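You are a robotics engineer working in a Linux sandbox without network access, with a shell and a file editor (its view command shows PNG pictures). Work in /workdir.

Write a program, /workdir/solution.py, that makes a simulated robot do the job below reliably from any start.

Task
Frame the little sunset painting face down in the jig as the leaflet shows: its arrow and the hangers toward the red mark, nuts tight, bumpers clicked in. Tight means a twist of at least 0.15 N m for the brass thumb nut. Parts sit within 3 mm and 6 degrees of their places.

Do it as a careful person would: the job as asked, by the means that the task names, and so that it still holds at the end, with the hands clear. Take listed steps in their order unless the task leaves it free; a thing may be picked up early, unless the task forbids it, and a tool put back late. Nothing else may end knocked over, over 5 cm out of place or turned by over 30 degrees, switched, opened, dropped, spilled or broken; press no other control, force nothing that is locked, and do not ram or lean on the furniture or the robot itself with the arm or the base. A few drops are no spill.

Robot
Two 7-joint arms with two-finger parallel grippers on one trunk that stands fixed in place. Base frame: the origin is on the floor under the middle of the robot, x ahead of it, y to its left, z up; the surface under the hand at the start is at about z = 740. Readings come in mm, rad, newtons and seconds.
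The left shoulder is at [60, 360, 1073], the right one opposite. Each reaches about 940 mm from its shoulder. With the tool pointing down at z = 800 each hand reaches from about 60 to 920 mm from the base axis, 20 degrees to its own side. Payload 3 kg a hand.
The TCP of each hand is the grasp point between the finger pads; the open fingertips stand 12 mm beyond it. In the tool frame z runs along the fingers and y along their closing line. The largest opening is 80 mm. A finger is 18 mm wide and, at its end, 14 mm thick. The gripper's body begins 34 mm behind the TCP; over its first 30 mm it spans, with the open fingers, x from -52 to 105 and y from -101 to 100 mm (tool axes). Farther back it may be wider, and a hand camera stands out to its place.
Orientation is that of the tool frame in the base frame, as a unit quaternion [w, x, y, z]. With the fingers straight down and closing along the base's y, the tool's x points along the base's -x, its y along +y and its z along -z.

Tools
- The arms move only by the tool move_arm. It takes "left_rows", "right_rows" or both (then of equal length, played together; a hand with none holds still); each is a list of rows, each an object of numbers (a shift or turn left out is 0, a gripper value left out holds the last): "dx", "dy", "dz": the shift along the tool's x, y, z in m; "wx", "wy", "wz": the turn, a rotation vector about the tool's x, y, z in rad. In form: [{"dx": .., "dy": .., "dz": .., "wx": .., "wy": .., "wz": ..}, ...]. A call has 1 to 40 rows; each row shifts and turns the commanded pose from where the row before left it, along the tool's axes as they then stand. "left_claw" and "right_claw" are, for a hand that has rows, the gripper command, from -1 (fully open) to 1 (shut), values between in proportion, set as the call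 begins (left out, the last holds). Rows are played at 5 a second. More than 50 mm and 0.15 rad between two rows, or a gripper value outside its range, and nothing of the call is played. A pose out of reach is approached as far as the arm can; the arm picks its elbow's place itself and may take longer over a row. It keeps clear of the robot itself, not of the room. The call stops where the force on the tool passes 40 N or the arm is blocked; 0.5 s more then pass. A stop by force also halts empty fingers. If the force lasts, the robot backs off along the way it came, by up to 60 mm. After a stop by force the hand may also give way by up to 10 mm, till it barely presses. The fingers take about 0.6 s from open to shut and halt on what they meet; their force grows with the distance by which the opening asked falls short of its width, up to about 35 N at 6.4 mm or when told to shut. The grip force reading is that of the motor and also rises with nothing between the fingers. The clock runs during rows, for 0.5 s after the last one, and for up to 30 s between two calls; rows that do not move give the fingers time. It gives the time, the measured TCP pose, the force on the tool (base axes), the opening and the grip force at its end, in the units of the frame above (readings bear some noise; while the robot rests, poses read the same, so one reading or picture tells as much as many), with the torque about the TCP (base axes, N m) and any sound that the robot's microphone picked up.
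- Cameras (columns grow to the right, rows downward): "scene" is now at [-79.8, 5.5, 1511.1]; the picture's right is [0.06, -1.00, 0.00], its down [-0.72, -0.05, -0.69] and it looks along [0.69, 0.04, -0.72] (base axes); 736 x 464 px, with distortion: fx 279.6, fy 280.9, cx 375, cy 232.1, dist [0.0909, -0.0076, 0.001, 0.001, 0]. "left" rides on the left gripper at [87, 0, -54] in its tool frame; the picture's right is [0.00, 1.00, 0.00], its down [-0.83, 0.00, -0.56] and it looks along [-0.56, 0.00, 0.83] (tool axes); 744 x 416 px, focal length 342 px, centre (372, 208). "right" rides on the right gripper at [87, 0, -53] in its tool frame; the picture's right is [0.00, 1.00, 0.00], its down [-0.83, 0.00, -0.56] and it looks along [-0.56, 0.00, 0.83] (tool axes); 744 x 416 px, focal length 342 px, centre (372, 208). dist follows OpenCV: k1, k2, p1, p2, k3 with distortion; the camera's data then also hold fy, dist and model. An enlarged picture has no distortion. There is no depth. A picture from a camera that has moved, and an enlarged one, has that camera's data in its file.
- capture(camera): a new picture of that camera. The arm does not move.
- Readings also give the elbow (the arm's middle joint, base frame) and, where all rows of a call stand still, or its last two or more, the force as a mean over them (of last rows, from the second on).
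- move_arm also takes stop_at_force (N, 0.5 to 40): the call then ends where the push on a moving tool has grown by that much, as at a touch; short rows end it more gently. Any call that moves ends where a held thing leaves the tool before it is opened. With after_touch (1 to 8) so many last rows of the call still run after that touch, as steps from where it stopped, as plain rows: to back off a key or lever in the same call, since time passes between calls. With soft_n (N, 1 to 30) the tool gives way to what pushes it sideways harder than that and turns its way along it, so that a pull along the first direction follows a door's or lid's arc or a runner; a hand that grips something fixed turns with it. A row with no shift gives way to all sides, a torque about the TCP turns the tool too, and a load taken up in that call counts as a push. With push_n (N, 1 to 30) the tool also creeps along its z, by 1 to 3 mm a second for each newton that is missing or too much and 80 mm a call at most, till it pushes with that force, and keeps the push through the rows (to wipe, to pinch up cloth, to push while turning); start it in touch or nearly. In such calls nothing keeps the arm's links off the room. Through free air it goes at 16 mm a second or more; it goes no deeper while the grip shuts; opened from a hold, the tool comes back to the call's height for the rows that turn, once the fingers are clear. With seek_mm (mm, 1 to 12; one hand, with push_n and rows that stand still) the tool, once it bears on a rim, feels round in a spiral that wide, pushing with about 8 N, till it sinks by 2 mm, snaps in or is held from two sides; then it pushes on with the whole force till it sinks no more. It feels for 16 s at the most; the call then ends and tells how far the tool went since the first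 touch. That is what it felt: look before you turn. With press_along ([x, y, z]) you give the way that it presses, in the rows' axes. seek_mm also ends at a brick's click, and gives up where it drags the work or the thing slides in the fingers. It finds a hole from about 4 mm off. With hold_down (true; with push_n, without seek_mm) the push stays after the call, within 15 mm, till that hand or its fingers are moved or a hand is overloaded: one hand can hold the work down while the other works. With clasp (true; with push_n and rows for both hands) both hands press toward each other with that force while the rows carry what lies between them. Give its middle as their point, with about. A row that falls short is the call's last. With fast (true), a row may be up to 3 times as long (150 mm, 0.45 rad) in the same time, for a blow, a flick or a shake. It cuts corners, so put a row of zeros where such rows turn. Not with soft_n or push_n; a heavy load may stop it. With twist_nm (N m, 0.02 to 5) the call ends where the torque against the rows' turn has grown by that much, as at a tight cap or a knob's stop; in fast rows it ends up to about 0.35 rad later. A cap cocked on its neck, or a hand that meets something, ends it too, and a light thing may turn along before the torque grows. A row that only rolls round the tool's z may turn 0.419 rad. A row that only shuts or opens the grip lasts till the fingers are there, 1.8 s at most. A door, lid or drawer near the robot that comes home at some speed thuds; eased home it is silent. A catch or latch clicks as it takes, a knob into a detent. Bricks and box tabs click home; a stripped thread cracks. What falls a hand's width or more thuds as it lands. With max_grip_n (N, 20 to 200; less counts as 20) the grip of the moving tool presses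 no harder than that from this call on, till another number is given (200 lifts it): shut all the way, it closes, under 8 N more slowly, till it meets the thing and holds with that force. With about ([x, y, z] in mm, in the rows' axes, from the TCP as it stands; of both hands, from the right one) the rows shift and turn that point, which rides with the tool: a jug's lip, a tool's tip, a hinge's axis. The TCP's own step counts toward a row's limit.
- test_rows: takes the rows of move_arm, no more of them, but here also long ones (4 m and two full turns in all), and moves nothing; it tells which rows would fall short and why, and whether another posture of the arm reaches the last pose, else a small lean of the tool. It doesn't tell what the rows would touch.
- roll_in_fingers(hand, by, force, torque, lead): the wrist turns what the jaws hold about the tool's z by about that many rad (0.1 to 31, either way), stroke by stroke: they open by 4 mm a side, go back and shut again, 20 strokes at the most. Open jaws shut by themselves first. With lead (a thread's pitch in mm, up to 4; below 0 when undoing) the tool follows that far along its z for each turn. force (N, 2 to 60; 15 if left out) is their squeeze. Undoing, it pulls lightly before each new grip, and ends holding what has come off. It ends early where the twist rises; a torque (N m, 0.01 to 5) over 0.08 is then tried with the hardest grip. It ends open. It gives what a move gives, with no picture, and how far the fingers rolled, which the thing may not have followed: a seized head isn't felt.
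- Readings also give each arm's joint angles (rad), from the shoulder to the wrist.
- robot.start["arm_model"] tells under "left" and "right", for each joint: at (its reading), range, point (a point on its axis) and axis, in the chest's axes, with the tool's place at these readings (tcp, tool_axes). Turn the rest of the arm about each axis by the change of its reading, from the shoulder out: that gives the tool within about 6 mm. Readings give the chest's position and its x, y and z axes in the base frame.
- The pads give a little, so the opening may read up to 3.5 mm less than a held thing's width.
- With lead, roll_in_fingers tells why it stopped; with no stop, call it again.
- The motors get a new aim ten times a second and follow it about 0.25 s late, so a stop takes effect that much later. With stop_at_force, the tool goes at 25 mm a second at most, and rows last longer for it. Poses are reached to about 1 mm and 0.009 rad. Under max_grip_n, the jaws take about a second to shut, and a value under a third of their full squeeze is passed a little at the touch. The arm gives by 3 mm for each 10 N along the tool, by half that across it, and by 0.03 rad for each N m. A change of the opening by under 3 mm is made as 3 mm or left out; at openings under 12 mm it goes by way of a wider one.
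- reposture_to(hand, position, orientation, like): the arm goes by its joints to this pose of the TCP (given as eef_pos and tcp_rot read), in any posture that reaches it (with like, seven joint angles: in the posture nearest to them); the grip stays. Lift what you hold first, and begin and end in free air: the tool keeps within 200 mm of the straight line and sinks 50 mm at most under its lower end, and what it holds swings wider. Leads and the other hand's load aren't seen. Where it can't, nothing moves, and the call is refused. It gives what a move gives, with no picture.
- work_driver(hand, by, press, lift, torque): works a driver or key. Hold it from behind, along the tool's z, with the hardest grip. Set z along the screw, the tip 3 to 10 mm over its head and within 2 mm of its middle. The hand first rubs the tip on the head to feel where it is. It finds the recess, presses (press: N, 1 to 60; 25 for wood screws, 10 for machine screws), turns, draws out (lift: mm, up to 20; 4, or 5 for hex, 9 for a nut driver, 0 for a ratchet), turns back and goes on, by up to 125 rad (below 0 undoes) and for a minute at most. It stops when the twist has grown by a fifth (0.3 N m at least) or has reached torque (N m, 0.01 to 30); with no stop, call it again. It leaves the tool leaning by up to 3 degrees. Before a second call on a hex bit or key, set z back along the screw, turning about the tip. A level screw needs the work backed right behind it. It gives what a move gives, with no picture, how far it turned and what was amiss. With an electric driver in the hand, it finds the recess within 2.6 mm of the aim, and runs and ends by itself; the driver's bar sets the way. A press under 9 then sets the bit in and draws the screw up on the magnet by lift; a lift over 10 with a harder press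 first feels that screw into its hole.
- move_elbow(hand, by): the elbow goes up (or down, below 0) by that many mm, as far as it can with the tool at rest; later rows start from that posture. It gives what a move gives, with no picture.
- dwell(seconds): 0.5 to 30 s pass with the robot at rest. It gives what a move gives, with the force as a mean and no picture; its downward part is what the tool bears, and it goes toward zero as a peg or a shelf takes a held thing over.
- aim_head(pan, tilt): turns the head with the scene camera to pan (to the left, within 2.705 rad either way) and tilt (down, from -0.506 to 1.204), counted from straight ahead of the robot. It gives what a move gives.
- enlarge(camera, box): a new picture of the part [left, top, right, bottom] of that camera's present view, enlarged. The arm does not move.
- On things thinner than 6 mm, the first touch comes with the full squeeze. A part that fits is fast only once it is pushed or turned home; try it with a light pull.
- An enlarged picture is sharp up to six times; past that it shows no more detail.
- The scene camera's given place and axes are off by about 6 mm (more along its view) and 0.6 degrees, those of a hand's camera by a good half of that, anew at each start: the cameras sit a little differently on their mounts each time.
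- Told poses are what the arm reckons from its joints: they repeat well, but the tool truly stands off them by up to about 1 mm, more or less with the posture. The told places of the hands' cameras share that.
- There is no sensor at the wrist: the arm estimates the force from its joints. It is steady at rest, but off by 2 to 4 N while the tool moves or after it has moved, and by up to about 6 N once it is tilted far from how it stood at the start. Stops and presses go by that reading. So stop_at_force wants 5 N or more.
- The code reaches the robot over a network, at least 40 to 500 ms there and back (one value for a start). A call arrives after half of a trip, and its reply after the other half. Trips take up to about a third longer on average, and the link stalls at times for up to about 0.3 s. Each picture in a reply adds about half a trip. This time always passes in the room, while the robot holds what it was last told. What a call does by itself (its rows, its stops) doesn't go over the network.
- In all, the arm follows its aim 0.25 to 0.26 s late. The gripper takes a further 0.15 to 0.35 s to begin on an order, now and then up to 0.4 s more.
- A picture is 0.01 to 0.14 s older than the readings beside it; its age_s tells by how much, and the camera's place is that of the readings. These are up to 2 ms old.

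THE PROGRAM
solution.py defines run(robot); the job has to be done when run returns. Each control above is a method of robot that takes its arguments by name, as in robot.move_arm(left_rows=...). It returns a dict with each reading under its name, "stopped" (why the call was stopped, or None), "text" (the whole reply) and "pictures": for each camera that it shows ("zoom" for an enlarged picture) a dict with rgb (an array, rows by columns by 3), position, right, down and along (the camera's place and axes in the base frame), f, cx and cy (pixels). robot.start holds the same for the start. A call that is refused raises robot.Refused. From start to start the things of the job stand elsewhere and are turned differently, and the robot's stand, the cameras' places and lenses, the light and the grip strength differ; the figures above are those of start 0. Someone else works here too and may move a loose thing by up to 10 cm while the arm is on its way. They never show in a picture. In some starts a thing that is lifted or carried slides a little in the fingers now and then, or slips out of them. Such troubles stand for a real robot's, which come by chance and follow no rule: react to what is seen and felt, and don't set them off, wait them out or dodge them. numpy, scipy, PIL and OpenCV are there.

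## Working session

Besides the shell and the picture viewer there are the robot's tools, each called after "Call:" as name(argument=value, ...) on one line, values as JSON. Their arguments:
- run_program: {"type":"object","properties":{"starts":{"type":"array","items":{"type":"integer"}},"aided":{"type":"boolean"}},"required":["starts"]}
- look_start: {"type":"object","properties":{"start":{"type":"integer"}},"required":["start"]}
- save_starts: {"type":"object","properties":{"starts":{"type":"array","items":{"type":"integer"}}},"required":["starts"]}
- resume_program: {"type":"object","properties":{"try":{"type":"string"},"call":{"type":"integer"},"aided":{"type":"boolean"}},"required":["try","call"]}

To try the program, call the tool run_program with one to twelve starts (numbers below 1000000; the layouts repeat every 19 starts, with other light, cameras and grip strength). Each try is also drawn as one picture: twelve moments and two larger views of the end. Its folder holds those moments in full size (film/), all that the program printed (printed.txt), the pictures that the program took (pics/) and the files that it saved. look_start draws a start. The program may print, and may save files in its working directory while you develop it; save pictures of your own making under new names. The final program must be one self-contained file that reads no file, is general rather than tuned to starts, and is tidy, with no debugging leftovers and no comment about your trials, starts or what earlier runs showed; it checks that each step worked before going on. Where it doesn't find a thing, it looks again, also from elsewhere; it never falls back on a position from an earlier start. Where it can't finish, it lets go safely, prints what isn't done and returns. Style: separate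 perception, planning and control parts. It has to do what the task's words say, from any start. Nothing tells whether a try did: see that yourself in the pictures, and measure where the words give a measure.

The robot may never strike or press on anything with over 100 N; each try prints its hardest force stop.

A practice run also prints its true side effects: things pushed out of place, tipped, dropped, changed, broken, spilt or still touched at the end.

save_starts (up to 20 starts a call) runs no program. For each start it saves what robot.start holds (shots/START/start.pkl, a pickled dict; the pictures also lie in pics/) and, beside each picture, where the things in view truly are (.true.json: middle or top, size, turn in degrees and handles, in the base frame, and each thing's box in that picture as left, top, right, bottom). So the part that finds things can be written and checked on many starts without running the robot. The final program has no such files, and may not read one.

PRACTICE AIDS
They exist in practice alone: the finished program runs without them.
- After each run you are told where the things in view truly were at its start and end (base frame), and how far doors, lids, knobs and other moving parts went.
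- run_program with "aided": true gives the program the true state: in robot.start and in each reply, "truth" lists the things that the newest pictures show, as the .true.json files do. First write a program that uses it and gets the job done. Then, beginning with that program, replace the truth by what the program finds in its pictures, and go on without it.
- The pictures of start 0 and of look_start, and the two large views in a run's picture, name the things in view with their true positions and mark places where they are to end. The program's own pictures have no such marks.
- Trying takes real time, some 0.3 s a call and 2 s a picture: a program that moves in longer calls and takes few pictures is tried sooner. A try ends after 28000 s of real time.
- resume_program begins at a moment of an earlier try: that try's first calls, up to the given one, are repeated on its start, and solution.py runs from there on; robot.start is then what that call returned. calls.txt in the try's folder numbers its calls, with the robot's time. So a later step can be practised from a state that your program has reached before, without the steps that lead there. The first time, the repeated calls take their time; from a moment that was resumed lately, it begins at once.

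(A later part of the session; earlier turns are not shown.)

```bash
cd /workdir && cat src/l_skills.py
```

```text
# =============================================================================
# Control: taking parts, putting them down and building them in.
# =============================================================================

def changed_plan(plan, tool):
    """Takes note that a closer look has upset a plan. If that keeps happening, other poses are to be preferred."""
    plan.part.doubts += 1
    if plan.part.doubts > 2:
        plan.arm.mishaps.append(tool)


def take(crew, plan):
    """Picks a part up and lifts it clear. Returns False if it lies otherwise than planned for."""
    world, arm, part, grip = crew.world, plan.arm, plan.part, plan.grip
    planned = part.pose
    crew.travel(arm, part.pose @ grip.tool)
    arm.move(rest=1, opening=plan.opening)
    examine(world, arm, part, thorough=True)
    if (distance(part.pose, planned) > 6 or angle_apart(part.pose, planned) > 12
            or not world.admits(raised(part.pose @ grip.tool, 0.5), plan.opening, part)):
        changed_plan(plan, planned @ grip.tool)
        return False
    arm.move(raised(part.pose @ grip.tool, 40), rest=2)
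    examine(world, arm, part)
    tool = part.pose @ grip.tool
    drop = tool[2, 3] - arm.pose[2, 3]
    aim = raised(arm.aim, drop) @ inverse(raised(arm.pose, drop)) @ tool
    if arm.move(raised(aim, 25), aim, step=10, stop_at_force=12) and distance(arm.pose, tool) > 2.5:
        raise Setback(f"something is in the way of the {NAMES[part.shape]}", part.middle)
    offset = (inverse(arm.pose) @ tool)[:3, 3] * (1, 0, 1)
    arm.move(rest=1, opening=0)
    if abs(arm.opening + 1.2 - grip.width) > 3:
        arm.move(rest=1, opening=min(plan.opening, arm.opening + 6))
        raise Setback(f"the fingers missed the {NAMES[part.shape]}", part.middle)
    world.loose.remove(part)
    arm.load = Body(part.shape, shift(*offset) @ inverse(grip.tool))
    arm.lower(-70, step=20, rest=1)
    check_load(arm, arm.look(carry(arm.pose, arm.load.corners), 6))
    return True


def put_down(crew, plan):
    """Sets the load down at a free spot, and looks how it has come to lie."""
    world, arm, part = crew.world, plan.arm, plan.part
    tool = plan.goal @ plan.grip.tool
    crew.travel(arm, tool)
    arm.move(raised(tool, 25))
    arm.move(tool, step=5, stop_at_force=12, rest=1)
    body = arm.let_go(10)
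    part.pose, part.views = laid_flat(body, ground_under(body.middle, world.bodies(), world.table)).pose, []
    world.loose.append(part)
    arm.move(raised(arm.aim, 40), raised(placed(swing(tool[:3, 2], -Z) @ tool, tool[:3, 3]), 90), rest=2)
    examine(world, arm, part, thorough=True)


def unload(crew, arm):
    """Sets the load down on whatever lies under it. Returns it."""
    arm.lower(arm.pose[2, 3] - crew.world.table, step=5, stop_at_force=12)
    body = arm.let_go(20)
    arm.lower(-60, step=20)
    return body


def drag(crew, plan):
    """Draws a part along the ground, under the shut fingertips or between them."""
    world, arm, part, planned = crew.world, plan.arm, plan.part, plan.part.pose
    crew.travel(arm, plan.tool)
    arm.move(rest=1, opening=max(30, plan.opening))
    examine(world, arm, part, thorough=True)
    if distance(part.pose, planned) > 4 or angle_apart(part.pose, planned) > 12:
        return changed_plan(plan, plan.tool)
    tool = shift(*(part.pose - planned)[:3, 3]) @ plan.tool
    arm.mishaps.append(tool)
    arm.move(raised(tool, 25), opening=plan.opening, rest=2)
    arm.move(raised(tool, 6), step=10, rest=1, stop_at_force=12)
    arm.feel_down(tool[2, 3] - (0 if plan.opening else 3))
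    if plan.opening:
        arm.move(rest=1, opening=0)
    arm.move(shift(*plan.way + 1.5 * Z * bool(plan.opening)) @ arm.aim, step=4, rest=1, stop_at_force=22)
    arm.move(rest=1, opening=plan.opening)
    moved = Body(part.shape, shift(*(arm.pose - tool)[:2, 3]) @ part.pose)
    part.pose, part.views = laid_flat(moved, ground_under(moved.middle, world.bodies(part), world.table)).pose, []
    arm.lower(-80, step=20, rest=1)
    arm.move(rest=1, opening=max(30, plan.opening))
    examine(world, arm, part, thorough=True)


def hover(crew, plan, height):
    """Holds the load over its place and looks at both. Returns the tool's pose for that place."""
    world, arm = crew.world, plan.arm
    spin = inverse(world.goal(plan.place)) @ plan.goal
    arm.move(raised(plan.goal, height) @ inverse(arm.load.pose), rest=2)
    corners = arm.load.shape.corners
    view = arm.look(np.vstack([carry(arm.pose @ arm.load.pose, corners), carry(raised(plan.goal, 6), corners)]), 14)
    check_load(arm, view)
    sight_hosts(world, view, plan.place, [Body(arm.load.shape, view.tool @ arm.load.pose)])
    plan.goal = world.goal(plan.place) @ spin
    return plan.goal @ inverse(arm.load.pose)


NUT_SPAN = 33.0  # the opening of the fingers round a nut on its stud
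# For each kind of part, heights over its place: where it meets the rim, where it is surely in, where it is let go.
ENTRIES = {PEG: (13.0, 9.0, 7.0), PAINTING: (16.4, 2.5, -0.5), CLIP: (20.0, 14.5, 1.0),
           NUT: (14.3, 9.5, 6.5), BUMPER: (HOLE_DEPTH, 4.5, 3.0)}


def enter(crew, plan):
    """Brings the load into its pocket or hole, or onto its stud."""
    arm, shape = plan.arm, plan.part.shape
    rim, inside, release = ENTRIES[shape]
    crew.travel(arm, plan.goal @ inverse(arm.load.pose))
    for attempt in range(5):
        tool = hover(crew, plan, rim + 15)
        arm.move(raised(tool, rim + 4))
        arm.settle(raised(tool, rim + 3))
        entered = arm.feel_down(tool[2, 3] + inside)
        touched = arm.pose[2, 3] - tool[2, 3]
        if not entered and attempt >= (2 if shape is PEG else 0):
            arm.wiggle(7) if shape is PAINTING else arm.press(6, seek_mm=3)
            entered = arm.pose[2, 3] - tool[2, 3] < inside + 1.5
        if entered:
            arm.feel_down(tool[2, 3] + release)
            return
        if shape is not PAINTING:
            arm.correct_load(rim - touched)
    raise Setback(f"the {NAMES[shape]} does not go into its place")


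def clicks_home(arm):
    """Presses harder and harder till there is a snap. Returns whether there was one."""
    arm.link.sounds.clear()
    for force in (14, 21, 28):
        arm.press(force, rest=8)
        if any("snap" in sound or "click" in sound for sound in arm.link.sounds):
            return True
    return False


def seat(crew, plan):
    """Builds in a part other than a bar, and looks whether it is in its place."""
    world, arm, place, shape = crew.world, plan.arm, plan.place, plan.part.shape
    enter(crew, plan)
    clicked = shape is BUMPER and clicks_home(arm)
    if shape is BUMPER:
        arm.lower(-2)
    arm.let_go()
    world.built[place] = Body(shape, plan.goal)
    arm.lower(-60 if shape is PAINTING else -35, step=12, rest=2)
    sight_part(world, arm, place, 2.0 * (shape is NUT))
    if clicked:
        world.fast.add(place)


def seat_bar(crew, plan):
    """Lays a bar into the jig and slides it against the blocks."""
    world, arm, shape = crew.world, plan.arm, plan.part.shape

    def jig_shift(view, bar):
        """How the jig seems displaced from this posture of the arm."""
        return sighted(view, world.jig, [bar, *world.bodies(world.jig)]).body.pose @ inverse(world.jig.pose)

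    crew.travel(arm, plan.goal @ inverse(arm.load.pose))
    for tolerance in (2, 3, 4):
        arm.move(raised(plan.goal, 35) @ inverse(arm.load.pose), rest=2)
        view = arm.look()
        check_load(arm, view)
        tool = jig_shift(view, Body(shape, view.tool @ arm.load.pose)) @ plan.goal @ inverse(arm.load.pose)
        arm.move(raised(tool, 25))
        arm.settle(raised(tool, 24))
        arm.lower(arm.pose[2, 3] - tool[2, 3] + 1.5, step=3, stop_at_force=12)
        if arm.pose[2, 3] - tool[2, 3] < tolerance:
            break
    else:
        raise Setback(f"the {NAMES[shape]} does not go down into the jig", plan.goal[:3, 3])
    arm.move(shift(*-2 * plan.goal[:3, 1]) @ arm.aim, step=1, rest=1)
    arm.let_go(10)
    arm.lower(-45, step=15, rest=2)
    view = arm.look()
    local = jig_shift(view, Body(shape, plan.goal))
    match = sighted(view, Body(shape, local @ plan.goal), world.bodies(), about=(0.02, 0.02, 1))
    pose = inverse(local) @ match.body.pose
    if match.support < 0.5:
        raise Setback(f"the {NAMES[shape]} is not in its place", plan.goal[:3, 3])
    if distance(pose, plan.goal) < 1.6 and angle_apart(pose, plan.goal) < 1:
        world.built[plan.place] = Body(shape, pose)
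    else:
        world.loose.append(Part(shape, pose))


@contextlib.contextmanager
def or_put_back(crew, plan):
    """If a step goes wrong with the part still in the hand, puts it back where it lay."""
    try:
        yield
    except Setback:
        plan.part.failures += 1
        plan.arm.mishaps.append(plan.part.pose @ plan.grip.tool)
        if plan.arm.load:
            plan.goal = plan.part.pose
            put_down(crew, plan)
        raise


def carry_out(crew, plan):
    """Takes a part where a plan says."""
    if isinstance(plan, Drag):
        return drag(crew, plan)
    with or_put_back(crew, plan):
        if take(crew, plan):
            (put_down if plan.place is None else seat_bar if plan.part.shape in BARS else seat)(crew, plan)


def press_home(crew, place):
    """Presses on a peg or a bumper with the tips of the shut fingers."""
    world, body = crew.world, crew.world.built[place]
    arm, tool = plan_upright(world, crew.arms, body.middle + (body.shape.high[2] + FINGER_TIP) * Z, 0, body)
    crew.travel(arm, tool)
    arm.move(raised(tool, 30), opening=0)
    arm.move(raised(tool, 3), step=10)
    if body.shape is PEG:
        arm.press(8, rest=4)
        arm.press(24, rest=6)
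    clicked = body.shape is BUMPER and clicks_home(arm)
    height = arm.pose[2, 3] - (world.goal(place)[2, 3] + body.shape.high[2] + FINGER_TIP)
    arm.lower(-35, step=12)
    arm.move(rest=2, opening=40)
    sight_part(world, arm, place)
    if height > 1.8 and not clicked:
        del world.built[place]
        raise Setback(f"the {NAMES[body.shape]} does not go home", body.middle)
    world.fast.add(place)


def square_clip(crew, side):
    """Turns a clip square to its bar, by shutting the fingers on its long end."""
    world, place = crew.world, ("clip", side)
    tools = [world.goal(place) @ grip.tool for grip in grips_from_above((21, 0, 1.5), (0, 180), 14)]
    leans = [angle_between(tool[:3, 2], -Z) for tool in tools]
    costs = np.array([arm.chain.solve(tools)[1] + leans for arm in crew.arms])
    a, t = np.unravel_index(costs.argmin(), costs.shape)
    arm, tool = crew.arms[a], tools[t]
    crew.travel(arm, tool)
    arm.move(raised(tool, 25), opening=26)
    arm.move(tool, step=8, stop_at_force=12)
    arm.move(rest=1, opening=0)
    arm.move(rest=1, opening=26)
    arm.lower(-35, step=12)


def run_down(arm, seat_point, height):
    """Screws a nut down from a height. Returns whether it came to hold well over the twist asked for."""
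    def come_to(level):
        plumb = swing(arm.aim[:3, 2], -Z) @ arm.aim
        arm.move(placed(plumb, seat_point + max(level, 0.5) * Z), step=12, opening=NUT_SPAN)

    stroke = 5.2
    for _ in range(math.ceil(max(height, 0) / 0.65) + 2):
        arm.roll(arm.roll_room()[0] + 0.35)
        come_to(height)
        arm.move(rest=1, opening=0)
        if abs(arm.opening - 20) > 3:
            arm.move(rest=1, opening=NUT_SPAN)
            raise Setback("the fingers missed the nut", seat_point)
        stopped = arm.roll(stroke, twist_nm=0.35)
        arm.move(rest=1, opening=NUT_SPAN)
        if stopped:
            break
        height -= THREAD_PITCH * stroke / (2 * math.pi)
    arm.roll(arm.roll_room().mean())
    for torque in (0.3, 0.3, 0.3, 0.25, 0.2):
        come_to(height)
        height -= 1.5
        if arm.screw(torque):
            return True
    return False


def tighten(crew, place):
    """Tightens a nut, with its clip square to the bar."""
    world, clip_place, grip = crew.world, ("clip", place[1]), (3.5 + FINGER_TIP) * Z
    arm, tool = plan_upright(world, crew.arms, world.built[place].pose[:3, 3] + grip, NUT_SPAN, world.built[place])

    def inspect(height):
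        """How high the nut stands, and how far its clip is turned."""
        crew.travel(arm, tool)
        arm.move(raised(tool, 35), opening=NUT_SPAN, rest=2)
        height, nut = sight_part(world, arm, place, height), world.built[place]
        clip = sighted(arm.look(nut.corners, 30), world.built[clip_place], [nut], (1, 1, 0.02), (0.02, 0.02, 5))
        skew = abs(heading((inverse(world.goal(clip_place)) @ clip.body.pose)[:3, 0]))
        return height, skew

    height, skew = inspect(world.built[place].pose[2, 3] - world.goal(place)[2, 3] - 2)
    for _ in range(2):
        if skew > 3:
            square_clip(crew, place[1])
            height, skew = inspect(height - 2)
        tight = run_down(arm, world.goal(place)[:3, 3] + grip, height)
        arm.lower(-35, step=12, opening=NUT_SPAN)
        height, skew = inspect(-1)
        if skew < 4.5:
            break
    if height > 2.2 or not tight:
        raise Setback("the nut is not tight yet")
    world.fast.add(place)


def sight_painting(world, arm, painting):
    """Brings the pose of the painting on its rack up to date."""
    view = arm.look()
    match = fit(painting, [view], (4, 3, 2, 1.5, 1), lying(painting.pose, 0.1), world.screens(painting))
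    if match.support < 0.4:
        world.loose.remove(painting)
        raise Setback("the painting is not where it was", painting.middle)
    painting.pose = match.body.pose


def hook_painting(crew, arm, painting, aside):
    """Lifts the painting off its rack by its end."""
    world = crew.world
    crew.travel(arm, raised(hook_path(painting, aside)[0], 60))
    arm.move(rest=1, opening=80)
    for height in (40, 0):
        arm.move(raised(hook_path(painting, aside)[0], height), step=20, rest=2)
        sight_painting(world, arm, painting)
    path = hook_path(painting, aside)
    if arm.move(*path[:3], step=6, rest=1, stop_at_force=12):
        arm.move(path[1], path[0], step=10)
        raise Setback("something is in the way under the painting", painting.middle)
    arm.move(*path[3:], step=8)
    arm.move(rest=2, opening=0)
    if abs(arm.opening - PAINTING_THICKNESS) > 3:
        arm.move(rest=1, opening=80)
        arm.move(*path[::-1], step=8)
        raise Setback("the fingers missed the painting", painting.middle)
    world.loose.remove(painting)
    arm.load = Body(PAINTING, placed(np.round(inverse(path[-1]) @ painting.pose), (0, 8, 80)))
    arm.load.pose[0, 3] = (inverse(path[-1]) @ painting.pose)[0, 3]
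    arm.lower(-120, step=20, rest=1)
    check_load(arm, arm.look())


def hand_over(crew, giver):
    """Turns the painting over and passes it to the other hand. Returns the grip of that hand."""
    taker = crew.other(giver)
    pose, grip = plan_handover(crew.world, giver, taker)
    crew.swing(giver, pose)
    offered = Body(PAINTING, giver.pose @ giver.load.pose)
    crew.travel(taker, offered.pose @ grip.tool @ shift(z=-100), alone=False)
    taker.move(rest=1, opening=40)
    for back in (45, 0):
        view = taker.look()
        match = fit(offered, [view], (6, 4, 3, 2, 1.5, 1, 0.7), Prior(offered.pose, (5, 5, 5), (3, 3, 3)))
        giver.check_hold(None)
        offered = match.body
        taker.move(offered.pose @ grip.tool @ shift(z=-back), step=15, rest=2)
    offset = (inverse(taker.pose) @ offered.pose @ grip.tool)[:3, 3] * (1, 0, 1)
    taker.move(rest=1, opening=0)
    if abs(taker.opening + 1 - CROSSBAR) > 3:
        taker.move(rest=1, opening=40)
        taker.move(taker.aim @ shift(z=-100))
        raise Setback("the other hand missed the painting")
    taker.load = Body(PAINTING, shift(*offset) @ inverse(grip.tool))
    giver.let_go(35)
    giver.move(giver.aim @ shift(z=-120), step=25)
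    return grip
```

```bash
cd /workdir && cat src/m_job.py src/j_crew.py; cat dev/off.py dev/sub.py; cat /tmp/t3.py
```

```text
# =============================================================================
# The job.
# =============================================================================

class Stuck(Exception):
    """The job cannot be taken any further."""


def lift_painting(crew, painting):
    """Takes the painting off its rack, once nothing is in the way there or in the frame."""
    world = crew.world
    hook = plan_hook(world, crew.arms, painting)
    if hook is None:
        raise Setback("no finger gets under the painting", painting.middle)
    arm, aside, in_the_way = hook
    if in_the_way:
        return carry_out(crew, plan_for(world, crew.arms, in_the_way))
    rescan(crew, world.jig.pose[:3, 3], 130.0)
    if not world.strays() and painting in world.loose:
        hook_painting(crew, arm, painting, aside)


def frame_painting(crew, giver):
    """Turns over the painting that a hand holds by its end, and lays it into the frame."""
    world, place = crew.world, ("painting", 0)
    grip = hand_over(crew, giver)
    plan = Plan(Part(PAINTING, world.goal(place)), crew.other(giver), grip, CROSSBAR, place, world.goal(place))
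    with or_put_back(crew, plan):
        seat(crew, plan)


def advance(crew):
    """Does the next thing that is due. Returns False when nothing is left to do."""
    world, arms = crew.world, crew.arms
    for arm in arms:
        if arm.load:
            frame_painting(crew, arm)
            return True
    for place, body in world.built.items():
        if body.shape in PROUD and place not in world.fast:
            (tighten if body.shape is NUT else press_home)(crew, place)
            return True
    if world.step() is None:
        return False
    shape, places = world.step()
    parts = [part for part in world.loose if part.certain and part.shape is shape]
    if shape not in LIES and world.strays():
        carry_out(crew, plan_for(world, arms, world.strays()))
    elif not parts:
        if not search(crew, shape):
            raise Stuck(f"no {NAMES[shape]} is to be found")
    elif shape is PAINTING and not upright(parts[0]):
        lift_painting(crew, parts[0])
    else:
        carry_out(crew, plan_for(world, arms, parts, places))
    return True


def recover(crew, point):
    """After a setback: empties the hands, but for the painting held by its end, and looks round a point."""
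    for arm in crew.arms:
        if arm.load and not (arm.load.shape is PAINTING and abs(arm.load.pose[1, 2]) > 0.7):
            point = unload(crew, arm).middle
    if point is not None and not any(arm.load for arm in crew.arms):
        rescan(crew, point)


def build(crew):
    """Goes through the leaflet. After a setback it looks again, and goes on from what it finds."""
    setbacks, pending = 0, None
    for _ in range(200):
        try:
            if pending:
                pending, point = None, pending.point
                recover(crew, point)
            if not advance(crew):
                return
        except Setback as setback:
            print(f"Setback: {setback}.")
            setbacks, pending = setbacks + 1, setback
            if setbacks > 30:
                raise Stuck(setback) from setback
    raise Stuck("it takes too many moves")


def withdraw(crew):
    """Sets down whatever is still held, and takes both hands clear."""
    for arm in crew.arms:
        with contextlib.suppress(Setback, crew.link.robot.Refused):
            if arm.load:
                unload(crew, arm)
            crew.park(arm)


def undone(world):
    """What the job still lacks."""
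    lacks = [(shape, place, world is not None and place in world.built) for shape, places in STEPS for place in places]
    return [f"{NAMES[shape]} not {'fast' if built else 'in place'}" for shape, place, built in lacks
            if not built or shape in PROUD and place not in world.fast]


def run(robot):
    crew = Crew(robot)
    try:
        survey(crew)
        build(crew)
    except (Setback, Stuck, robot.Refused) as reason:
        print(f"Stopped: {reason}.")
    finally:
        withdraw(crew)
    lacks = undone(crew.world)
    print("Not done: " + ", ".join(lacks) + "." if lacks else "The painting is framed.")
class Crew:
    """Both arms, and how they get about over the table."""

    CRUISE = 135.0  # the tool's height over the table between two places

    def __init__(self, robot):
        self.link = Link(robot)
        self.arms = self.left, self.right = [Arm(self.link, side) for side in ("left", "right")]
        self.world = None

    def other(self, arm):
        return self.right if arm is self.left else self.left

    def cruising(self, pose):
        """The pose over this one at the height for travel."""
        return pose if self.world is None else raised(pose, max(0.0, self.world.table + self.CRUISE - pose[2, 3]))

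    def rise(self, arm):
        if distance(self.cruising(arm.pose), arm.pose) > 10:
            arm.move(self.cruising(arm.pose))

    def park(self, arm):
        if not arm.parked:
            self.swing(arm, shift(*arm.chain.points[0] * (1, 1.45, 1) + (270, 0, -20)) @ DOWN)
            arm.parked = True

    def travel(self, arm, pose, alone=True):
        """Takes the tool to the travel height over a pose, in the posture that suits that pose."""
        if alone:
            self.park(self.other(arm))
        arm.parked = False
        self.swing(arm, pose)

    def swing(self, arm, pose):
        target = self.cruising(pose)
        joints, strain = arm.chain.solve([pose, target])
        followed, reached = arm.chain.follow(target[None], joints[0], rounds=12)
        joints = followed[0] if reached[0] and np.isfinite(strain[0]) else joints[1]
        if distance(arm.pose, target) < 1 and angle_apart(arm.pose, target) < 1:
            return
        self.rise(arm)
        if self.free_swing(arm, joints) and arm.swing_to(joints, target):
            return
        for wrist in (arm.joints[6], joints[6]):
            arm.swing_to(np.r_[(arm.joints[0] + joints[0]) / 2, -0.15, 0, 2.2, 0, 0.8, wrist])
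        if not arm.swing_to(joints, target):
            raise Setback(f"the {arm.side} arm does not get where it should")

    def free_swing(self, arm, joints):
        """Whether the hand and its load stay clear of everything while the joints run to these angles."""
        if self.world is None:
            return True
        riders = [Body(PALM, np.eye(4)), Body(finger_shape(round(arm.opening)), np.eye(4))]
        riders += [arm.load] if arm.load else []
        tools = arm.chain.forward(np.linspace(arm.joints, joints, 16))[0]
        gaps = [min(self.world.clearance(Body(rider.shape, tool @ rider.pose), beyond=25) for rider in riders)
                for tool in tools]
        return min(gaps) >= min(gaps[0], gaps[-1], 25) - 3

    def view_of(self, arms, target, span, ways):
        """Takes one of the arms to look at a target. Returns the arm, or None if neither can."""
        arm, tool = plan_sight(self.world, arms, target, span, ways)
        if arm:
            try:
                self.travel(arm, tool)
            except Setback:
                return self.view_of([other for other in arms if other is not arm], target, span, ways)
            arm.move(tool, rest=2)
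        return arm


import sys,glob
sys.path.insert(0,'/workdir/dev')
from mont import mont
for f in sorted(glob.glob('/workdir/src/[a-z]_*.py'))+['/workdir/dev/debug.py']: exec(compile(open(f).read(),f,'exec'),globals())
print=builtins.print
class _U(_U):
    def find_class(s,m,n): return globals()[n] if m in('<run_path>','__main__') else super().find_class(m,n)
def ld(pat): return undump(sorted(glob.glob('/workdir/runs/'+pat+'*.pkl'))[-1])

import json
def srun(s): return sorted(d for d in glob.glob(f'/workdir/runs/03[234]_start{s}'))[-1]
def load_views(d,crew,opening=80):
    out={}
    for f in sorted(glob.glob(d+'/pics/*.json')):
        n=os.path.basename(f)[:-5]
        if 'scene' in n or n.startswith('000') or 'zoom' in n: continue
        p=json.load(open(f)); p['rgb']=cv2.imread(f[:-5]+'.png')[:,:,::-1]
        out[n]=View(p,(crew.left if 'left' in n else crew.right).mount,opening)
    return out
def survey_of(s):
    d=srun(s); crew=restore(d+'/ck_survey.pkl'); return crew,load_views(d,crew)
import re
def truth(s):
    t=open('/workdir/survey.txt').read().split('== start ')[s+1]; out=[]
    for l in t.split('\n')[1:]:
        m=re.match(r'\s+(.*?) \[(.*?)\] \[.*?\] (\S+) (\S+)',l)
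        if m:
            n=m[1]; sh=next(v for k,v in (('nut',NUT),('drilled',DRILLED_BAR),('hanger',HANGER_BAR),('short',SHORT_BAR),('painting',PAINTING),('clip',CLIP),('peg',PEG)) if k in n)
            out.append((sh,np.array(eval(m[2])),float(m[3]),float(m[4])))
    return out
def survey_views(s):
    crew,V=survey_of(s); V=list(V.values())
    n=14+(s==3)+0; 
    return crew,V
def compare(w,s):
    left=[p for p in w.loose]; out=[]
    for sh,m,yaw,tilt in truth(s):
        c=[p for p in left if p.shape is sh and np.linalg.norm((p.middle-m)[:2])<6]
        if c:
            left.remove(c[0])
            if c[0].support<0.62: out.append(f"weak {NAMES[sh]}{m} {c[0].support:.2f}")
        else: out.append(f"MISSED {NAMES[sh]}{m}")
    J=inverse(w.jig.pose)
    return out,' '.join(f"{NAMES[p.shape][:2]}{p.support*100:.0f}@{carry(J,p.middle)[:2].round().astype(int)}" for p in left)
def restock(s):
    crew,V=survey_of(s); V=list(V.values()); w=crew.world; J=inverse(w.jig.pose)
    V=V[1:] if s==16 else V
    V=[V[0]]+V[2:14]
    tops=[v for v in V[1:] if v.pose[2,2]<-0.85]; slants=[v for v in V if v not in tops]
    w.loose=[]; w.fixtures=[b for b in w.fixtures if b.shape in (JIG,LEAFLET)]+[find_easel_kit(tops,w.jig)]
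    take_stock(w,tops+slants,w.about_jig)
    w.span_table()
    return crew,tops+slants
def crop(v,point,bodies=(),r=30,size=240):
    c=v.project(point); k=size/(2*r*v.scale(point)); M=np.c_[np.eye(2)*k,size/2-k*c]
    im=cv2.warpAffine(np.ascontiguousarray(v.rgb[:,:,::-1]),M,(size,size),flags=cv2.INTER_CUBIC).clip(0,255).astype(np.uint8)
    for i,b in enumerate(bodies):
        for p in Trace(v,b).pixels:
            x,y=np.round(k*(p-c)+size/2).astype(int)
            if 0<=x<size and 0<=y<size: im[y:y+1,x:x+1]=((255,60,0),(0,0,255),(0,200,0))[i%3]
    return np.ascontiguousarray(im[::-1,::-1])
def sub(f,a,b,n=1):
    f='/workdir/src/'+f if not f.startswith('/') else f
    s=open(f).read(); assert s.count(a)>=1,(f,a); open(f,'w').write(s.replace(a,b,n))
def cut(f,start,end,new):
    f='/workdir/src/'+f if not f.startswith('/') else f
    s=open(f).read(); a=s.index(start); b=s.index(end,a+1) if end else len(s); open(f,'w').write(s[:a]+new+s[b:])
exec(open('/workdir/dev/off.py').read())
crew=restore('/workdir/runs/044_start130/ck_survey.pkl'); w=crew.world
w.loose=[p for p in w.loose if p.shape is not HANGER_BAR]
V=[ld(f'044_start130/d{n:03d}')[0] for n in (16,17)]
_loc=locate
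def locate(view,views,guesses,reach,*a,**k):
    m=_loc(view,views,guesses,reach,*a,**k); print('  locate',[ps(g.pose) for g in guesses[6::13]][:2],round(reach),'->',NAMES[m.body.shape],ps(m.body.pose),round(m.support,2),round(m.balance,2)); return m
t=time.time(); r=find_bars(V,w.bodies(),w.table,lambda p:np.linalg.norm(p[:2]-(599,206))<165); print(time.time()-t,[(ps(m.body.pose),m.support) for m in r])
print(ps(w.goal(('bar',0))))
```

```bash
cd /workdir && cat dev/debug.py; grep -n -i "sighted.*clip\|square_clip\|run_down" runs/044_start121/log.txt | tail -40
```

```text
# ---- development harness (not part of the final program) ----
import pickle,time,io,os,glob
np.set_printoptions(linewidth=200,precision=2,suppress=True)
import builtins
def print(*a,**k):
    with open('log.txt','a') as f: builtins.print(*a,file=f,**k)
    if DBG.get('loud') or str(a[0] if a else '').startswith(('Setback','Stopped','Not done','The painting','END')): builtins.print(*a,**k)
K=np.array([1,1,1,57.3,57.3,57.3])
def ps(T): return f"{T[:3,3].round(2)} {Rotation.from_matrix(T[:3,:3]).as_euler('ZYX',degrees=True).round(1)}"
SH={v:k for k,v in NAMES.items()}
DBG=dict(calls=0,n=0,t0=time.time())
class _P(pickle.Pickler):
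    def persistent_id(s,o):
        if isinstance(o,Shape) and o in NAMES: return ('s',NAMES[o])
        if o is DBG.get('robot'): return ('r','')
        if isinstance(o,type) and o.__module__==__name__: return ('c',o.__name__)
class _U(pickle.Unpickler):
    def persistent_load(s,p): return SH[p[1]] if p[0]=='s' else DBG.get('robot') if p[0]=='r' else globals()[p[1]]
def _vstate(v): d={k:x for k,x in v.__dict__.items() if k!='image'}; d['rgb']=cv2.imencode('.png',v.rgb.astype(np.uint8))[1]; return d
def _vset(v,d): v.__dict__.update(d); v.rgb=cv2.imdecode(d['rgb'],1).astype(np.float32); v.image=cv2.GaussianBlur(v.rgb,(0,0),0.7)
View.__getstate__=_vstate; View.__setstate__=_vset
def dump(o,name):
    with open(name,'wb') as f: _P(f).dump(o)
def undump(name): return _U(open(name,'rb')).load()
def checkpoint(o,name): dump((DBG['calls'],DBG['n'],o),f"ck_{name}.pkl"); print(f"CHECKPOINT {name} call {DBG['calls']} t={DBG['link'].readings['time_s']} real={time.time()-DBG['t0']:.0f}")
def restore(path):
    DBG['calls'],DBG['n'],o=undump(path); return o
_call=Link.call
def _counted(s,control,**a):
    DBG['link']=s
    try: r=_call(s,control,**a)
    except s.robot.Refused as e: print('REFUSED',control,str(e)[:160]); raise
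    DBG['calls']+=1
    if r.get('stopped') and not (('stop_at_force' in a or 'twist_nm' in a) and '40' not in str(r['stopped'])) : print(f"STOP[{DBG['calls']}]",control,str(r['stopped'])[:110])
    if r.get('heard'): print(f"HEARD[{DBG['calls']}]",str(r['heard'])[:60])
    if time.time()-DBG['t0']>DBG.get('cap',9000) and not DBG.get('capped'): DBG['capped']=1; raise Stuck('DEV time cap')
    return r
Link.call=_counted
def draw(v,bodies,screens=(),gain=1.25):
    im=np.clip(255*(v.rgb[:,:,::-1]/255)**(1/gain),0,255).astype(np.uint8)
    for i,b in enumerate(bodies):
        for p in Trace(v,b,[o for o in list(bodies)+list(screens) if o is not b]).pixels:
            x,y=np.round(p).astype(int); im[y:y+2,x:x+2]=((255,60,0),(0,0,255),(0,200,0))[i%3]
    return np.ascontiguousarray(im[::-1,::-1])
def show(tag,v,*bodies):
    DBG['n']+=1; name=f"d{DBG['n']:03d}_{tag.replace(' ','_')}"; cv2.imwrite(name+'.jpg',draw(v,bodies),[1,90]); dump((v,bodies),name+'.pkl'); return name
def resume(robot,path):
    DBG['robot']=robot; o=restore('/workdir/runs/'+path); crew=o if isinstance(o,Crew) else o.crew
    crew.link.readings.update(robot.start); DBG['link']=crew.link; return o
def say(*a): print(' ',*[(x[:34] if isinstance(x,str) else round(float(x),2) if isinstance(x,float) else x) for x in a])
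def note(tag,v,m,ref):
    n=show(tag+'_'+NAMES[m.body.shape],v,m.body)
    e=step_of(inverse(ref)@alike(m.body,ref))*K
    if DBG.get('verbose',1) or tag=='load' and (m.support<0.55 or np.abs(e).max()>1.5): print(f"  {n} s={m.support:.2f}",e.round(1))
def stage(crew):
    w=crew.world; key=(len(w.built),len(w.fast))
    name={4:'bars',8:'pegs',9:'painting',13:'clips',17:'nuts'}.get(key[0])
    if name and not DBG.get('ck'+name) and all(p in w.fast for p,b in w.built.items() if b.shape in PROUD): DBG['ck'+name]=1; checkpoint(crew,name)
_carry_out=carry_out
def carry_out(crew,plan):
    if isinstance(plan,Drag): print(f"[{DBG['calls']} d{DBG['n']}] DRAG {NAMES[plan.part.shape]} {plan.part.middle.round()} {plan.arm.side} lean {angle_between(plan.tool[:3,2],-Z):.0f} o{plan.opening:.0f}"); return _carry_out(crew,plan)
    print(f"[{DBG['calls']} d{DBG['n']}] {NAMES[plan.part.shape]} {plan.part.middle.round()} {plan.arm.side} lean {angle_between((plan.part.pose@plan.grip.tool)[:3,2],-Z):.0f} w{plan.grip.width:.0f} ->",plan.place or (plan.goal[:3,3].round(),round(stance(Body(plan.part.shape,plan.goal))[2])))
    _carry_out(crew,plan)
def stock(w): print(' '.join(f"{NAMES[p.shape][:2]}{p.support*100:.0f}"+(f"/{stance(p)[1]}.{stance(p)[2]:.0f}" if stance(p)[1] or stance(p)[2]>10 else '') for p in w.loose),'| missing',{NAMES[s]:w.missing(s) for s in KIT if w.missing(s)},[NAMES[b.shape][:2] for b in w.fixtures])
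_survey=survey
def survey(crew):
    DBG['robot']=crew.link.robot; _survey(crew); stock(crew.world); checkpoint(crew,'survey')
DBG['verbose']=1

_setback_init=Setback.__init__
def _sb(s,message,point=None):
    _setback_init(s,message,point); DBG['sb']=DBG.get('sb',0)+1
    if 'link' in DBG: print(f"[{DBG['calls']} d{DBG['n']}] !", None if point is None else np.round(point))
    if DBG['sb']==DBG.get('maxsb',14): raise Stuck('DEV setback cap: '+message)
Setback.__init__=_sb
_run=run
def run(robot):
    try: _run(robot)
    finally: print(f"END calls={DBG['calls']} t={DBG['link'].readings['time_s']} real={time.time()-DBG['t0']:.0f} setbacks={DBG.get('sb',0)}")

# ---- logging wrappers ----
import sys as _sys
def _caller(k=2): return _sys._getframe(k).f_code.co_name
def _wrap(owner,name,after):
    old=owner[name] if isinstance(owner,dict) else getattr(owner,name)
    def new(*a,**k):
        pre=[x.pose.copy() if isinstance(x,Body) else None for x in a]
        r=old(*a,**k)
        if 'link' in DBG: after(_caller(),r,pre,*a,**k)
        return r
    owner.__setitem__(name,new) if isinstance(owner,dict) else setattr(owner,name,new)
_G=globals(); Arm.force=property(lambda s: s.reading("wrist_force"))
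_wrap(_G,'refit',lambda c,r,pre,views,body,*a,**k: note('examine',views[0],r,pre[1]))
_wrap(_G,'held',lambda c,r,pre,view,guess: note('load',view,r,pre[1]))
_wrap(_G,'sighted',lambda c,r,pre,view,body,*a,**k: note({'sight_hosts':'sighted','inspect':'skew','jig_shift':'jig'}.get(c,'seated'),view,r,pre[1]) if c!='jig_shift' else None)
_wrap(_G,'fit',lambda c,r,pre,body,views,*a,**k: note(c,views[0],r,pre[0]) if c in('sight_painting','hand_over') else None)
_wrap(_G,'take_stock',lambda c,r,pre,world,views,wanted: ([show('rescan',v) for v in views],stock(world)) if c=='rescan' else None)
_wrap(_G,'advance',lambda c,r,pre,crew: stage(crew))
_wrap(_G,'sight_part',lambda c,r,pre,world,arm,place,*a: say('height',place,r))
_wrap(Arm,'feel_down',lambda c,r,pre,arm,level: say('feel',c,r,arm.pose[2,3]-level,arm.force[2]))
_wrap(Arm,'press',lambda c,r,pre,arm,force,**k: say('press',c,force,arm.force[2],arm.pose[2,3],k.get('seek_mm','')))
_wrap(Arm,'wiggle',lambda c,r,pre,arm,force: say('wiggle',arm.pose[2,3]))
_wrap(Arm,'screw',lambda c,r,pre,arm,torque: say('screw',torque,r))
_wrap(Arm,'move',lambda c,r,pre,arm,*a,**k: say('closed',c,arm.opening) if k.get('opening')==0 and c in('take','hook_painting','hand_over','drag') else None)
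```

```bash
cd /workdir && cat src/i_arm.py; grep -n "pocket_between" src/*
```

```text
# =============================================================================
# Control: the robot and its arms.
# =============================================================================

class Link:
    """The robot with its newest readings."""

    def __init__(self, robot):
        self.robot = robot
        self.readings = dict(robot.start)
        self.sounds = []

    def call(self, control, **arguments):
        reply = getattr(self.robot, control)(**arguments)
        self.readings.update(reply)
        self.sounds += [reply["heard"]] if reply.get("heard") else []
        return reply


class Arm:
    """One arm with its gripper and camera."""

    ROW_MM, ROW_DEGREES = 45.0, 8.0
    STICKING = np.array([1, 1, 1, 1, 4, 4, 5]) * 1e-3  # about how far each joint lags by friction, in rad

    def __init__(self, link, side):
        self.link, self.side = link, side
        start = link.readings
        self.chain = Chain(start["arm_model"][side], from_axes(*start["chest axes"], start["chest position"]))
        self.mount = Mount()
        self.lens = start["pictures"][side]
        self.bias = np.zeros(3)  # from the told place of the tool to where its camera finds it
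        self.aim = self.pose     # the pose last commanded
        self.load = None         # the thing held, with its pose in the tool's frame
        self.parked = False
        self.settled = False     # whether the gap between aim and pose is known for the present posture
        self.mishaps = []        # the poses of grips that came to nothing

    def reading(self, name):
        return np.array(self.link.readings[f"{self.side}_{name}"])

    @property
    def pose(self):
        pose = shift(*self.reading("eef_pos") + self.bias)
        pose[:3, :3] = Rotation.from_quat(np.roll(self.reading("tcp_rot"), -1)).as_matrix()
        return pose

    @property
    def joints(self):
        return self.reading("joint angles")

    @property
    def opening(self):
        return float(self.reading("grip_width"))

    def rows_through(self, poses, step):
        rows, last = [], self.aim
        for pose in poses:
            whole = step_of(inverse(last) @ pose)
            count = max(1, math.ceil(max(np.linalg.norm(whole[:3]) / step,
                                         math.degrees(np.linalg.norm(whole[3:])) / self.ROW_DEGREES) - 1e-6))
            stops = [last @ nudge(whole * k / count) for k in range(count + 1)]
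            rows += [step_of(inverse(a) @ b) for a, b in zip(stops, stops[1:])]
            last = pose
        names, scales = ("dx", "dy", "dz", "wx", "wy", "wz"), (1e-3,) * 3 + (1,) * 3
        return [dict(zip(names, (row * scales).tolist())) for row in rows]

    def move(self, *poses, step=ROW_MM, opening=None, rest=0, **options):
        """Goes straight through poses and stands still for some rows. Returns why it was stopped, or None."""
        rows = self.rows_through(poses, step) + [{"dz": 0.0}] * rest
        if opening is not None:
            options[f"{self.side}_claw"] = float(np.clip(1 - opening / 40, -1, 1))
        stopped = None
        while rows and not stopped:
            stopped = self.link.call("move_arm", **{f"{self.side}_rows": rows[:40]}, **options)["stopped"]
            rows = rows[40:]
        self.aim = poses[-1] if poses else self.aim
        if stopped or "push_n" in options or distance(self.aim, self.pose) > 6 or angle_apart(self.aim, self.pose) > 3:
            self.aim = self.pose
        self.check_hold(stopped)
        return stopped

    def check_hold(self, stopped):
        """Notices when the load has left the fingers."""
        if self.load and stopped:
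            self.link.call("dwell", seconds=1.0)
        if self.load and self.opening < 2.5:
            lost, self.load = Body(self.load.shape, self.pose @ self.load.pose), None
            raise Setback(f"the {NAMES[lost.shape]} slipped out of the fingers", lost.middle)

    def correct_load(self, height):
        """Takes note that the load hangs higher than thought, as a touch has shown."""
        self.load.pose = inverse(self.pose) @ raised(self.pose @ self.load.pose, np.clip(height, -4, 4))

    def let_go(self, spare=8.0):
        """Opens the fingers a little. Returns the body that they held."""
        body, self.load = Body(self.load.shape, self.pose @ self.load.pose), None
        self.move(rest=1, opening=self.opening + 1 + spare)
        return body

    def swing_to(self, joints, pose=None, splits=2):
        """Goes to a posture, in several legs if the robot refuses to in one. Returns whether it got there."""
        pose = self.chain.forward(joints)[0][0] if pose is None else pose
        quaternion = np.roll(Rotation.from_matrix(pose[:3, :3]).as_quat(), 1)
        try:
            reply = self.link.call("reposture_to", hand=self.side, position=(pose[:3, 3] - self.bias).tolist(),
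                                   orientation=quaternion.tolist(), like=joints.tolist())
        except self.link.robot.Refused:
            return (splits > 0 and self.swing_to((self.joints + joints) / 2, None, splits - 1)
                    and self.swing_to(joints, pose, splits - 1))
        self.aim, self.settled = self.pose, False
        self.check_hold(reply["stopped"])
        return not reply["stopped"] and distance(self.aim, pose) < 10

    def settle(self, pose, within=0.25, rounds=4):
        """Goes to a pose as exactly as it can. A dying wiggle frees the joints from their friction."""
        _, points, axes = self.chain.forward(self.joints)
        slopes = np.c_[np.cross(axes[0], self.pose[:3, 3] - points[0]) / 300, axes[0]].T
        swings = np.array(list(itertools.product((-1, 1), repeat=7))) * self.STICKING
        own = swings @ (np.linalg.pinv(slopes) @ slopes)
        twist = slopes @ own[np.argmax(np.min(np.abs(own) / self.STICKING, axis=1))]
        twist = (twist.reshape(2, 3) * [[300], [1]] @ pose[:3, :3]).ravel()
        aim = pose @ inverse(self.pose) @ self.aim if self.settled else pose
        for _ in range(rounds):
            self.move(aim, *(aim @ nudge(twist * 2.5 * (-0.8) ** k) for k in range(10)), aim, rest=1)
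            error = step_of(inverse(self.pose) @ pose)
            if np.linalg.norm((pose[:3, :3] @ error[:3])[:2]) < within and np.linalg.norm(error[3:]) < within / 50:
                break
            aim = self.aim @ nudge(error * (1, 1, 1, 0.6, 0.6, 0.6))
        self.settled = True

    def lower(self, depth, **options):
        """Goes straight down from where the tool was last told to be."""
        return self.move(raised(self.aim, -depth), **options)

    def roll(self, angle, step=0.4, rest=0, **options):
        """Turns the tool about its z by an angle in rad. Returns why it was stopped, or None."""
        count = max(1, math.ceil(abs(angle) / step))
        rows = [{"wz": angle / count}] * count + [{"wz": 0.0}] * rest
        stopped = self.link.call("move_arm", **{f"{self.side}_rows": rows}, **options)["stopped"]
        self.aim = self.pose if stopped else self.aim @ turn(Z, math.degrees(angle))
        return stopped

    def screw(self, torque):
        """Turns a nut on between the fingers. Returns whether its twist rose to the torque."""
        reply = self.link.call("roll_in_fingers", hand=self.side, by=12, lead=THREAD_PITCH, force=30, torque=torque)
        self.aim = self.pose
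        return "torque asked" in (reply["stopped"] or "")

    def roll_room(self):
        """How far the wrist can roll backward and forward, in rad."""
        sense = np.sign(self.chain.forward(self.joints)[2][0, 6] @ self.pose[:3, 2])
        return np.sort(sense * (self.chain.limits[6] - self.joints[6]))

    def feel_down(self, level):
        """Goes down to a height in short stages. Returns whether it got there without meeting anything."""
        while self.pose[2, 3] > level + 0.7:
            stopped = self.lower(min(2.5, self.pose[2, 3] - level), step=1.5, rest=1)
            if stopped or self.pose[2, 3] - self.aim[2, 3] > 2.2:
                return False
        return True

    def press(self, force, rest=3, **options):
        """Creeps straight down till the tool pushes with a force."""
        return self.move(rest=rest, push_n=force, press_along=(-self.pose[2, :3]).tolist(), **options)

    def wiggle(self, force):
        """Pushes down with a force while the tool circles a little, and rolls to and fro."""
        here, turns = self.pose, np.linspace(0, 4 * math.pi, 24)
        poses = [shift(*(1 + a / 8) * np.array([math.cos(a), math.sin(a), 0])) @ here @ turn(Z, 0.6 * math.sin(2.5 * a))
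                 for a in turns]
        self.aim = here
        self.move(*poses, here, rest=8, push_n=force, press_along=(-here[2, :3]).tolist())

    def look(self, points=None, margin=0.0):
        """A picture from the hand's camera: all of it, or enlarged to show points with a margin in mm."""
        if points is None:
            picture = self.link.call("capture", camera=self.side)["pictures"][self.side]
        else:
            picture = self.link.call("enlarge", camera=self.side, box=self.box(points, margin))["pictures"]["zoom"]
        view = View(picture, self.mount, self.opening)
        change = view.tool[:3, 3] - self.pose[:3, 3]
        self.bias, self.aim = self.bias + change, shift(*change) @ self.aim
        return view

    def box(self, points, margin):
        size = np.array(self.lens["rgb"].shape[1::-1], float)
        local = carry(inverse(self.pose @ inverse(self.mount.tool) @ self.mount.correction), points)
        scale = self.lens["f"] / np.maximum(local[:, 2:], 20)
        pixels = local[:, :2] * scale + (self.lens["cx"], self.lens["cy"])
        low, high = np.clip([(pixels - margin * scale).min(0), (pixels + margin * scale).max(0)], 0, size)
        half = size * np.clip(np.max((high - low) / size), 1 / 6, 1) / 2
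        middle = np.clip((low + high) / 2, half, size - half)
        return np.clip([middle - half, middle + half], 0, size).ravel().tolist()


src/g_world.py:33:def pocket_between(first, second):
src/g_world.py:96:            return pocket_between(*hosts)[0]
```

```bash
cd /workdir && for s in 121 128; do echo == $s; grep -n "skew\|screw\|height ('nut'" runs/044_start$s/log.txt | cut -c1-110; done; echo; grep -h "skew" runs/04[234]_start*/log.txt | awk '{print $NF}' | tr -d ']' | sort -n | tr '\n' ' '
```

```text
== 121
202:  height ('nut', 3) 4.96
207:  height ('nut', 3) 4.85
208:  d127_skew_clip s=0.88 [-0.2 -0.1  0.  -0.   0.  -0.1]
210:  screw 0.3 True
215:  height ('nut', 3) 0.2
216:  d132_skew_clip s=0.91 [ 0.7 -0.5  0.  -0.  -0.  -1.6]
230:  height ('nut', 1) 4.98
235:  height ('nut', 1) 5.07
236:  d146_skew_clip s=0.78 [-0.3  0.1 -0.  -0.   0.   0.5]
238:  screw 0.3 True
243:  height ('nut', 1) 0.42
244:  d151_skew_clip s=0.79 [ 0.9 -0.9  0.   0.   0.  -1.2]
270:  height ('nut', 0) 4.94
275:  height ('nut', 0) 4.6
276:  d173_skew_clip s=0.73 [-0.1 -1.5 -0.   0.  -0.   0.4]
278:  screw 0.3 True
283:  height ('nut', 0) 0.66
284:  d178_skew_clip s=0.78 [-0.3 -0.4  0.   0.   0.  -4.8]
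314:  height ('nut', 2) 5.11
319:  height ('nut', 2) 4.98
320:  d217_skew_clip s=0.90 [-0.6 -1.9 -0.  -0.   0.   0.2]
322:  screw 0.3 True
327:  height ('nut', 2) 0.11
328:  d222_skew_clip s=0.87 [-0.2 -1.6  0.  -0.   0.   0.1]
== 128
218:  height ('nut', 1) 5.06
223:  height ('nut', 1) 5.12
224:  d134_skew_clip s=0.77 [-1.1 -0.   0.  -0.   0.  -0.8]
226:  screw 0.3 True
231:  height ('nut', 1) 0.25
232:  d139_skew_clip s=0.82 [ 0.4  0.2 -0.  -0.   0.  -1.3]
246:  height ('nut', 2) 5.08
251:  height ('nut', 2) 5.13
252:  d153_skew_clip s=0.57 [-1.7 -1.5  0.  -0.  -0.  -1.4]
254:  screw 0.3 True
259:  height ('nut', 2) 0.33
260:  d158_skew_clip s=0.85 [ 0.  -1.6  0.   0.   0.   0.5]
282:  height ('nut', 0) 4.54
287:  height ('nut', 0) 4.32
288:  d176_skew_clip s=0.77 [-1.3 -0.7 -0.1 -0.2  0.   2.7]
293:  height ('nut', 0) 4.65
294:  d181_skew_clip s=0.78 [-1.8  0.4 -0.1 -0.1  0.   1.9]
296:  screw 0.3 True
301:  height ('nut', 0) -0.66
302:  d186_skew_clip s=0.49 [-1.7 -0.3 -0.1  0.4 -0.  -4.8]
321:  height ('nut', 3) 4.93
326:  height ('nut', 3) 4.78
327:  d202_skew_clip s=0.88 [-1.   0.5 -0.   0.   0.  -0.4]
328:  screw 0.3 False
329:  screw 0.3 False
331:  screw 0.3 True
336:  height ('nut', 3) 0.13
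337:  d207_skew_clip s=0.88 [-1.2  1.2 -0.   0.   0.  -2.6]

-4.8 -4.8 -3.4 -2.9 -2.6 -2.4 -2.2 -1.7 -1.7 -1.7 -1.6 -1.5 -1.4 -1.4 -1.4 -1.4 -1.3 -1.2 -1.2 -1.2 -1.2 -1.2 -1.2 -1.1 -1.1 -0.9 -0.8 -0.8 -0.8 -0.8 -0.8 -0.8 -0.7 -0.7 -0.7 -0.6 -0.6 -0.6 -0.6 -0.5 -0.5 -0.4 -0.4 -0.4 -0.3 -0.3 -0.3 -0.2 -0.2 -0.2 -0.2 -0.1 -0.1 -0.1         fingers. 0.1 0.2 0.2 0.2 0.3 0.3 0.3 0.3 0.3 0.4 0.4 0.4 0.5 0.5 0.7 0.7 0.7 0.9 0.9 1.1 1.3 1.3 1.8 1.9 2.3 2.7 2.9 
```

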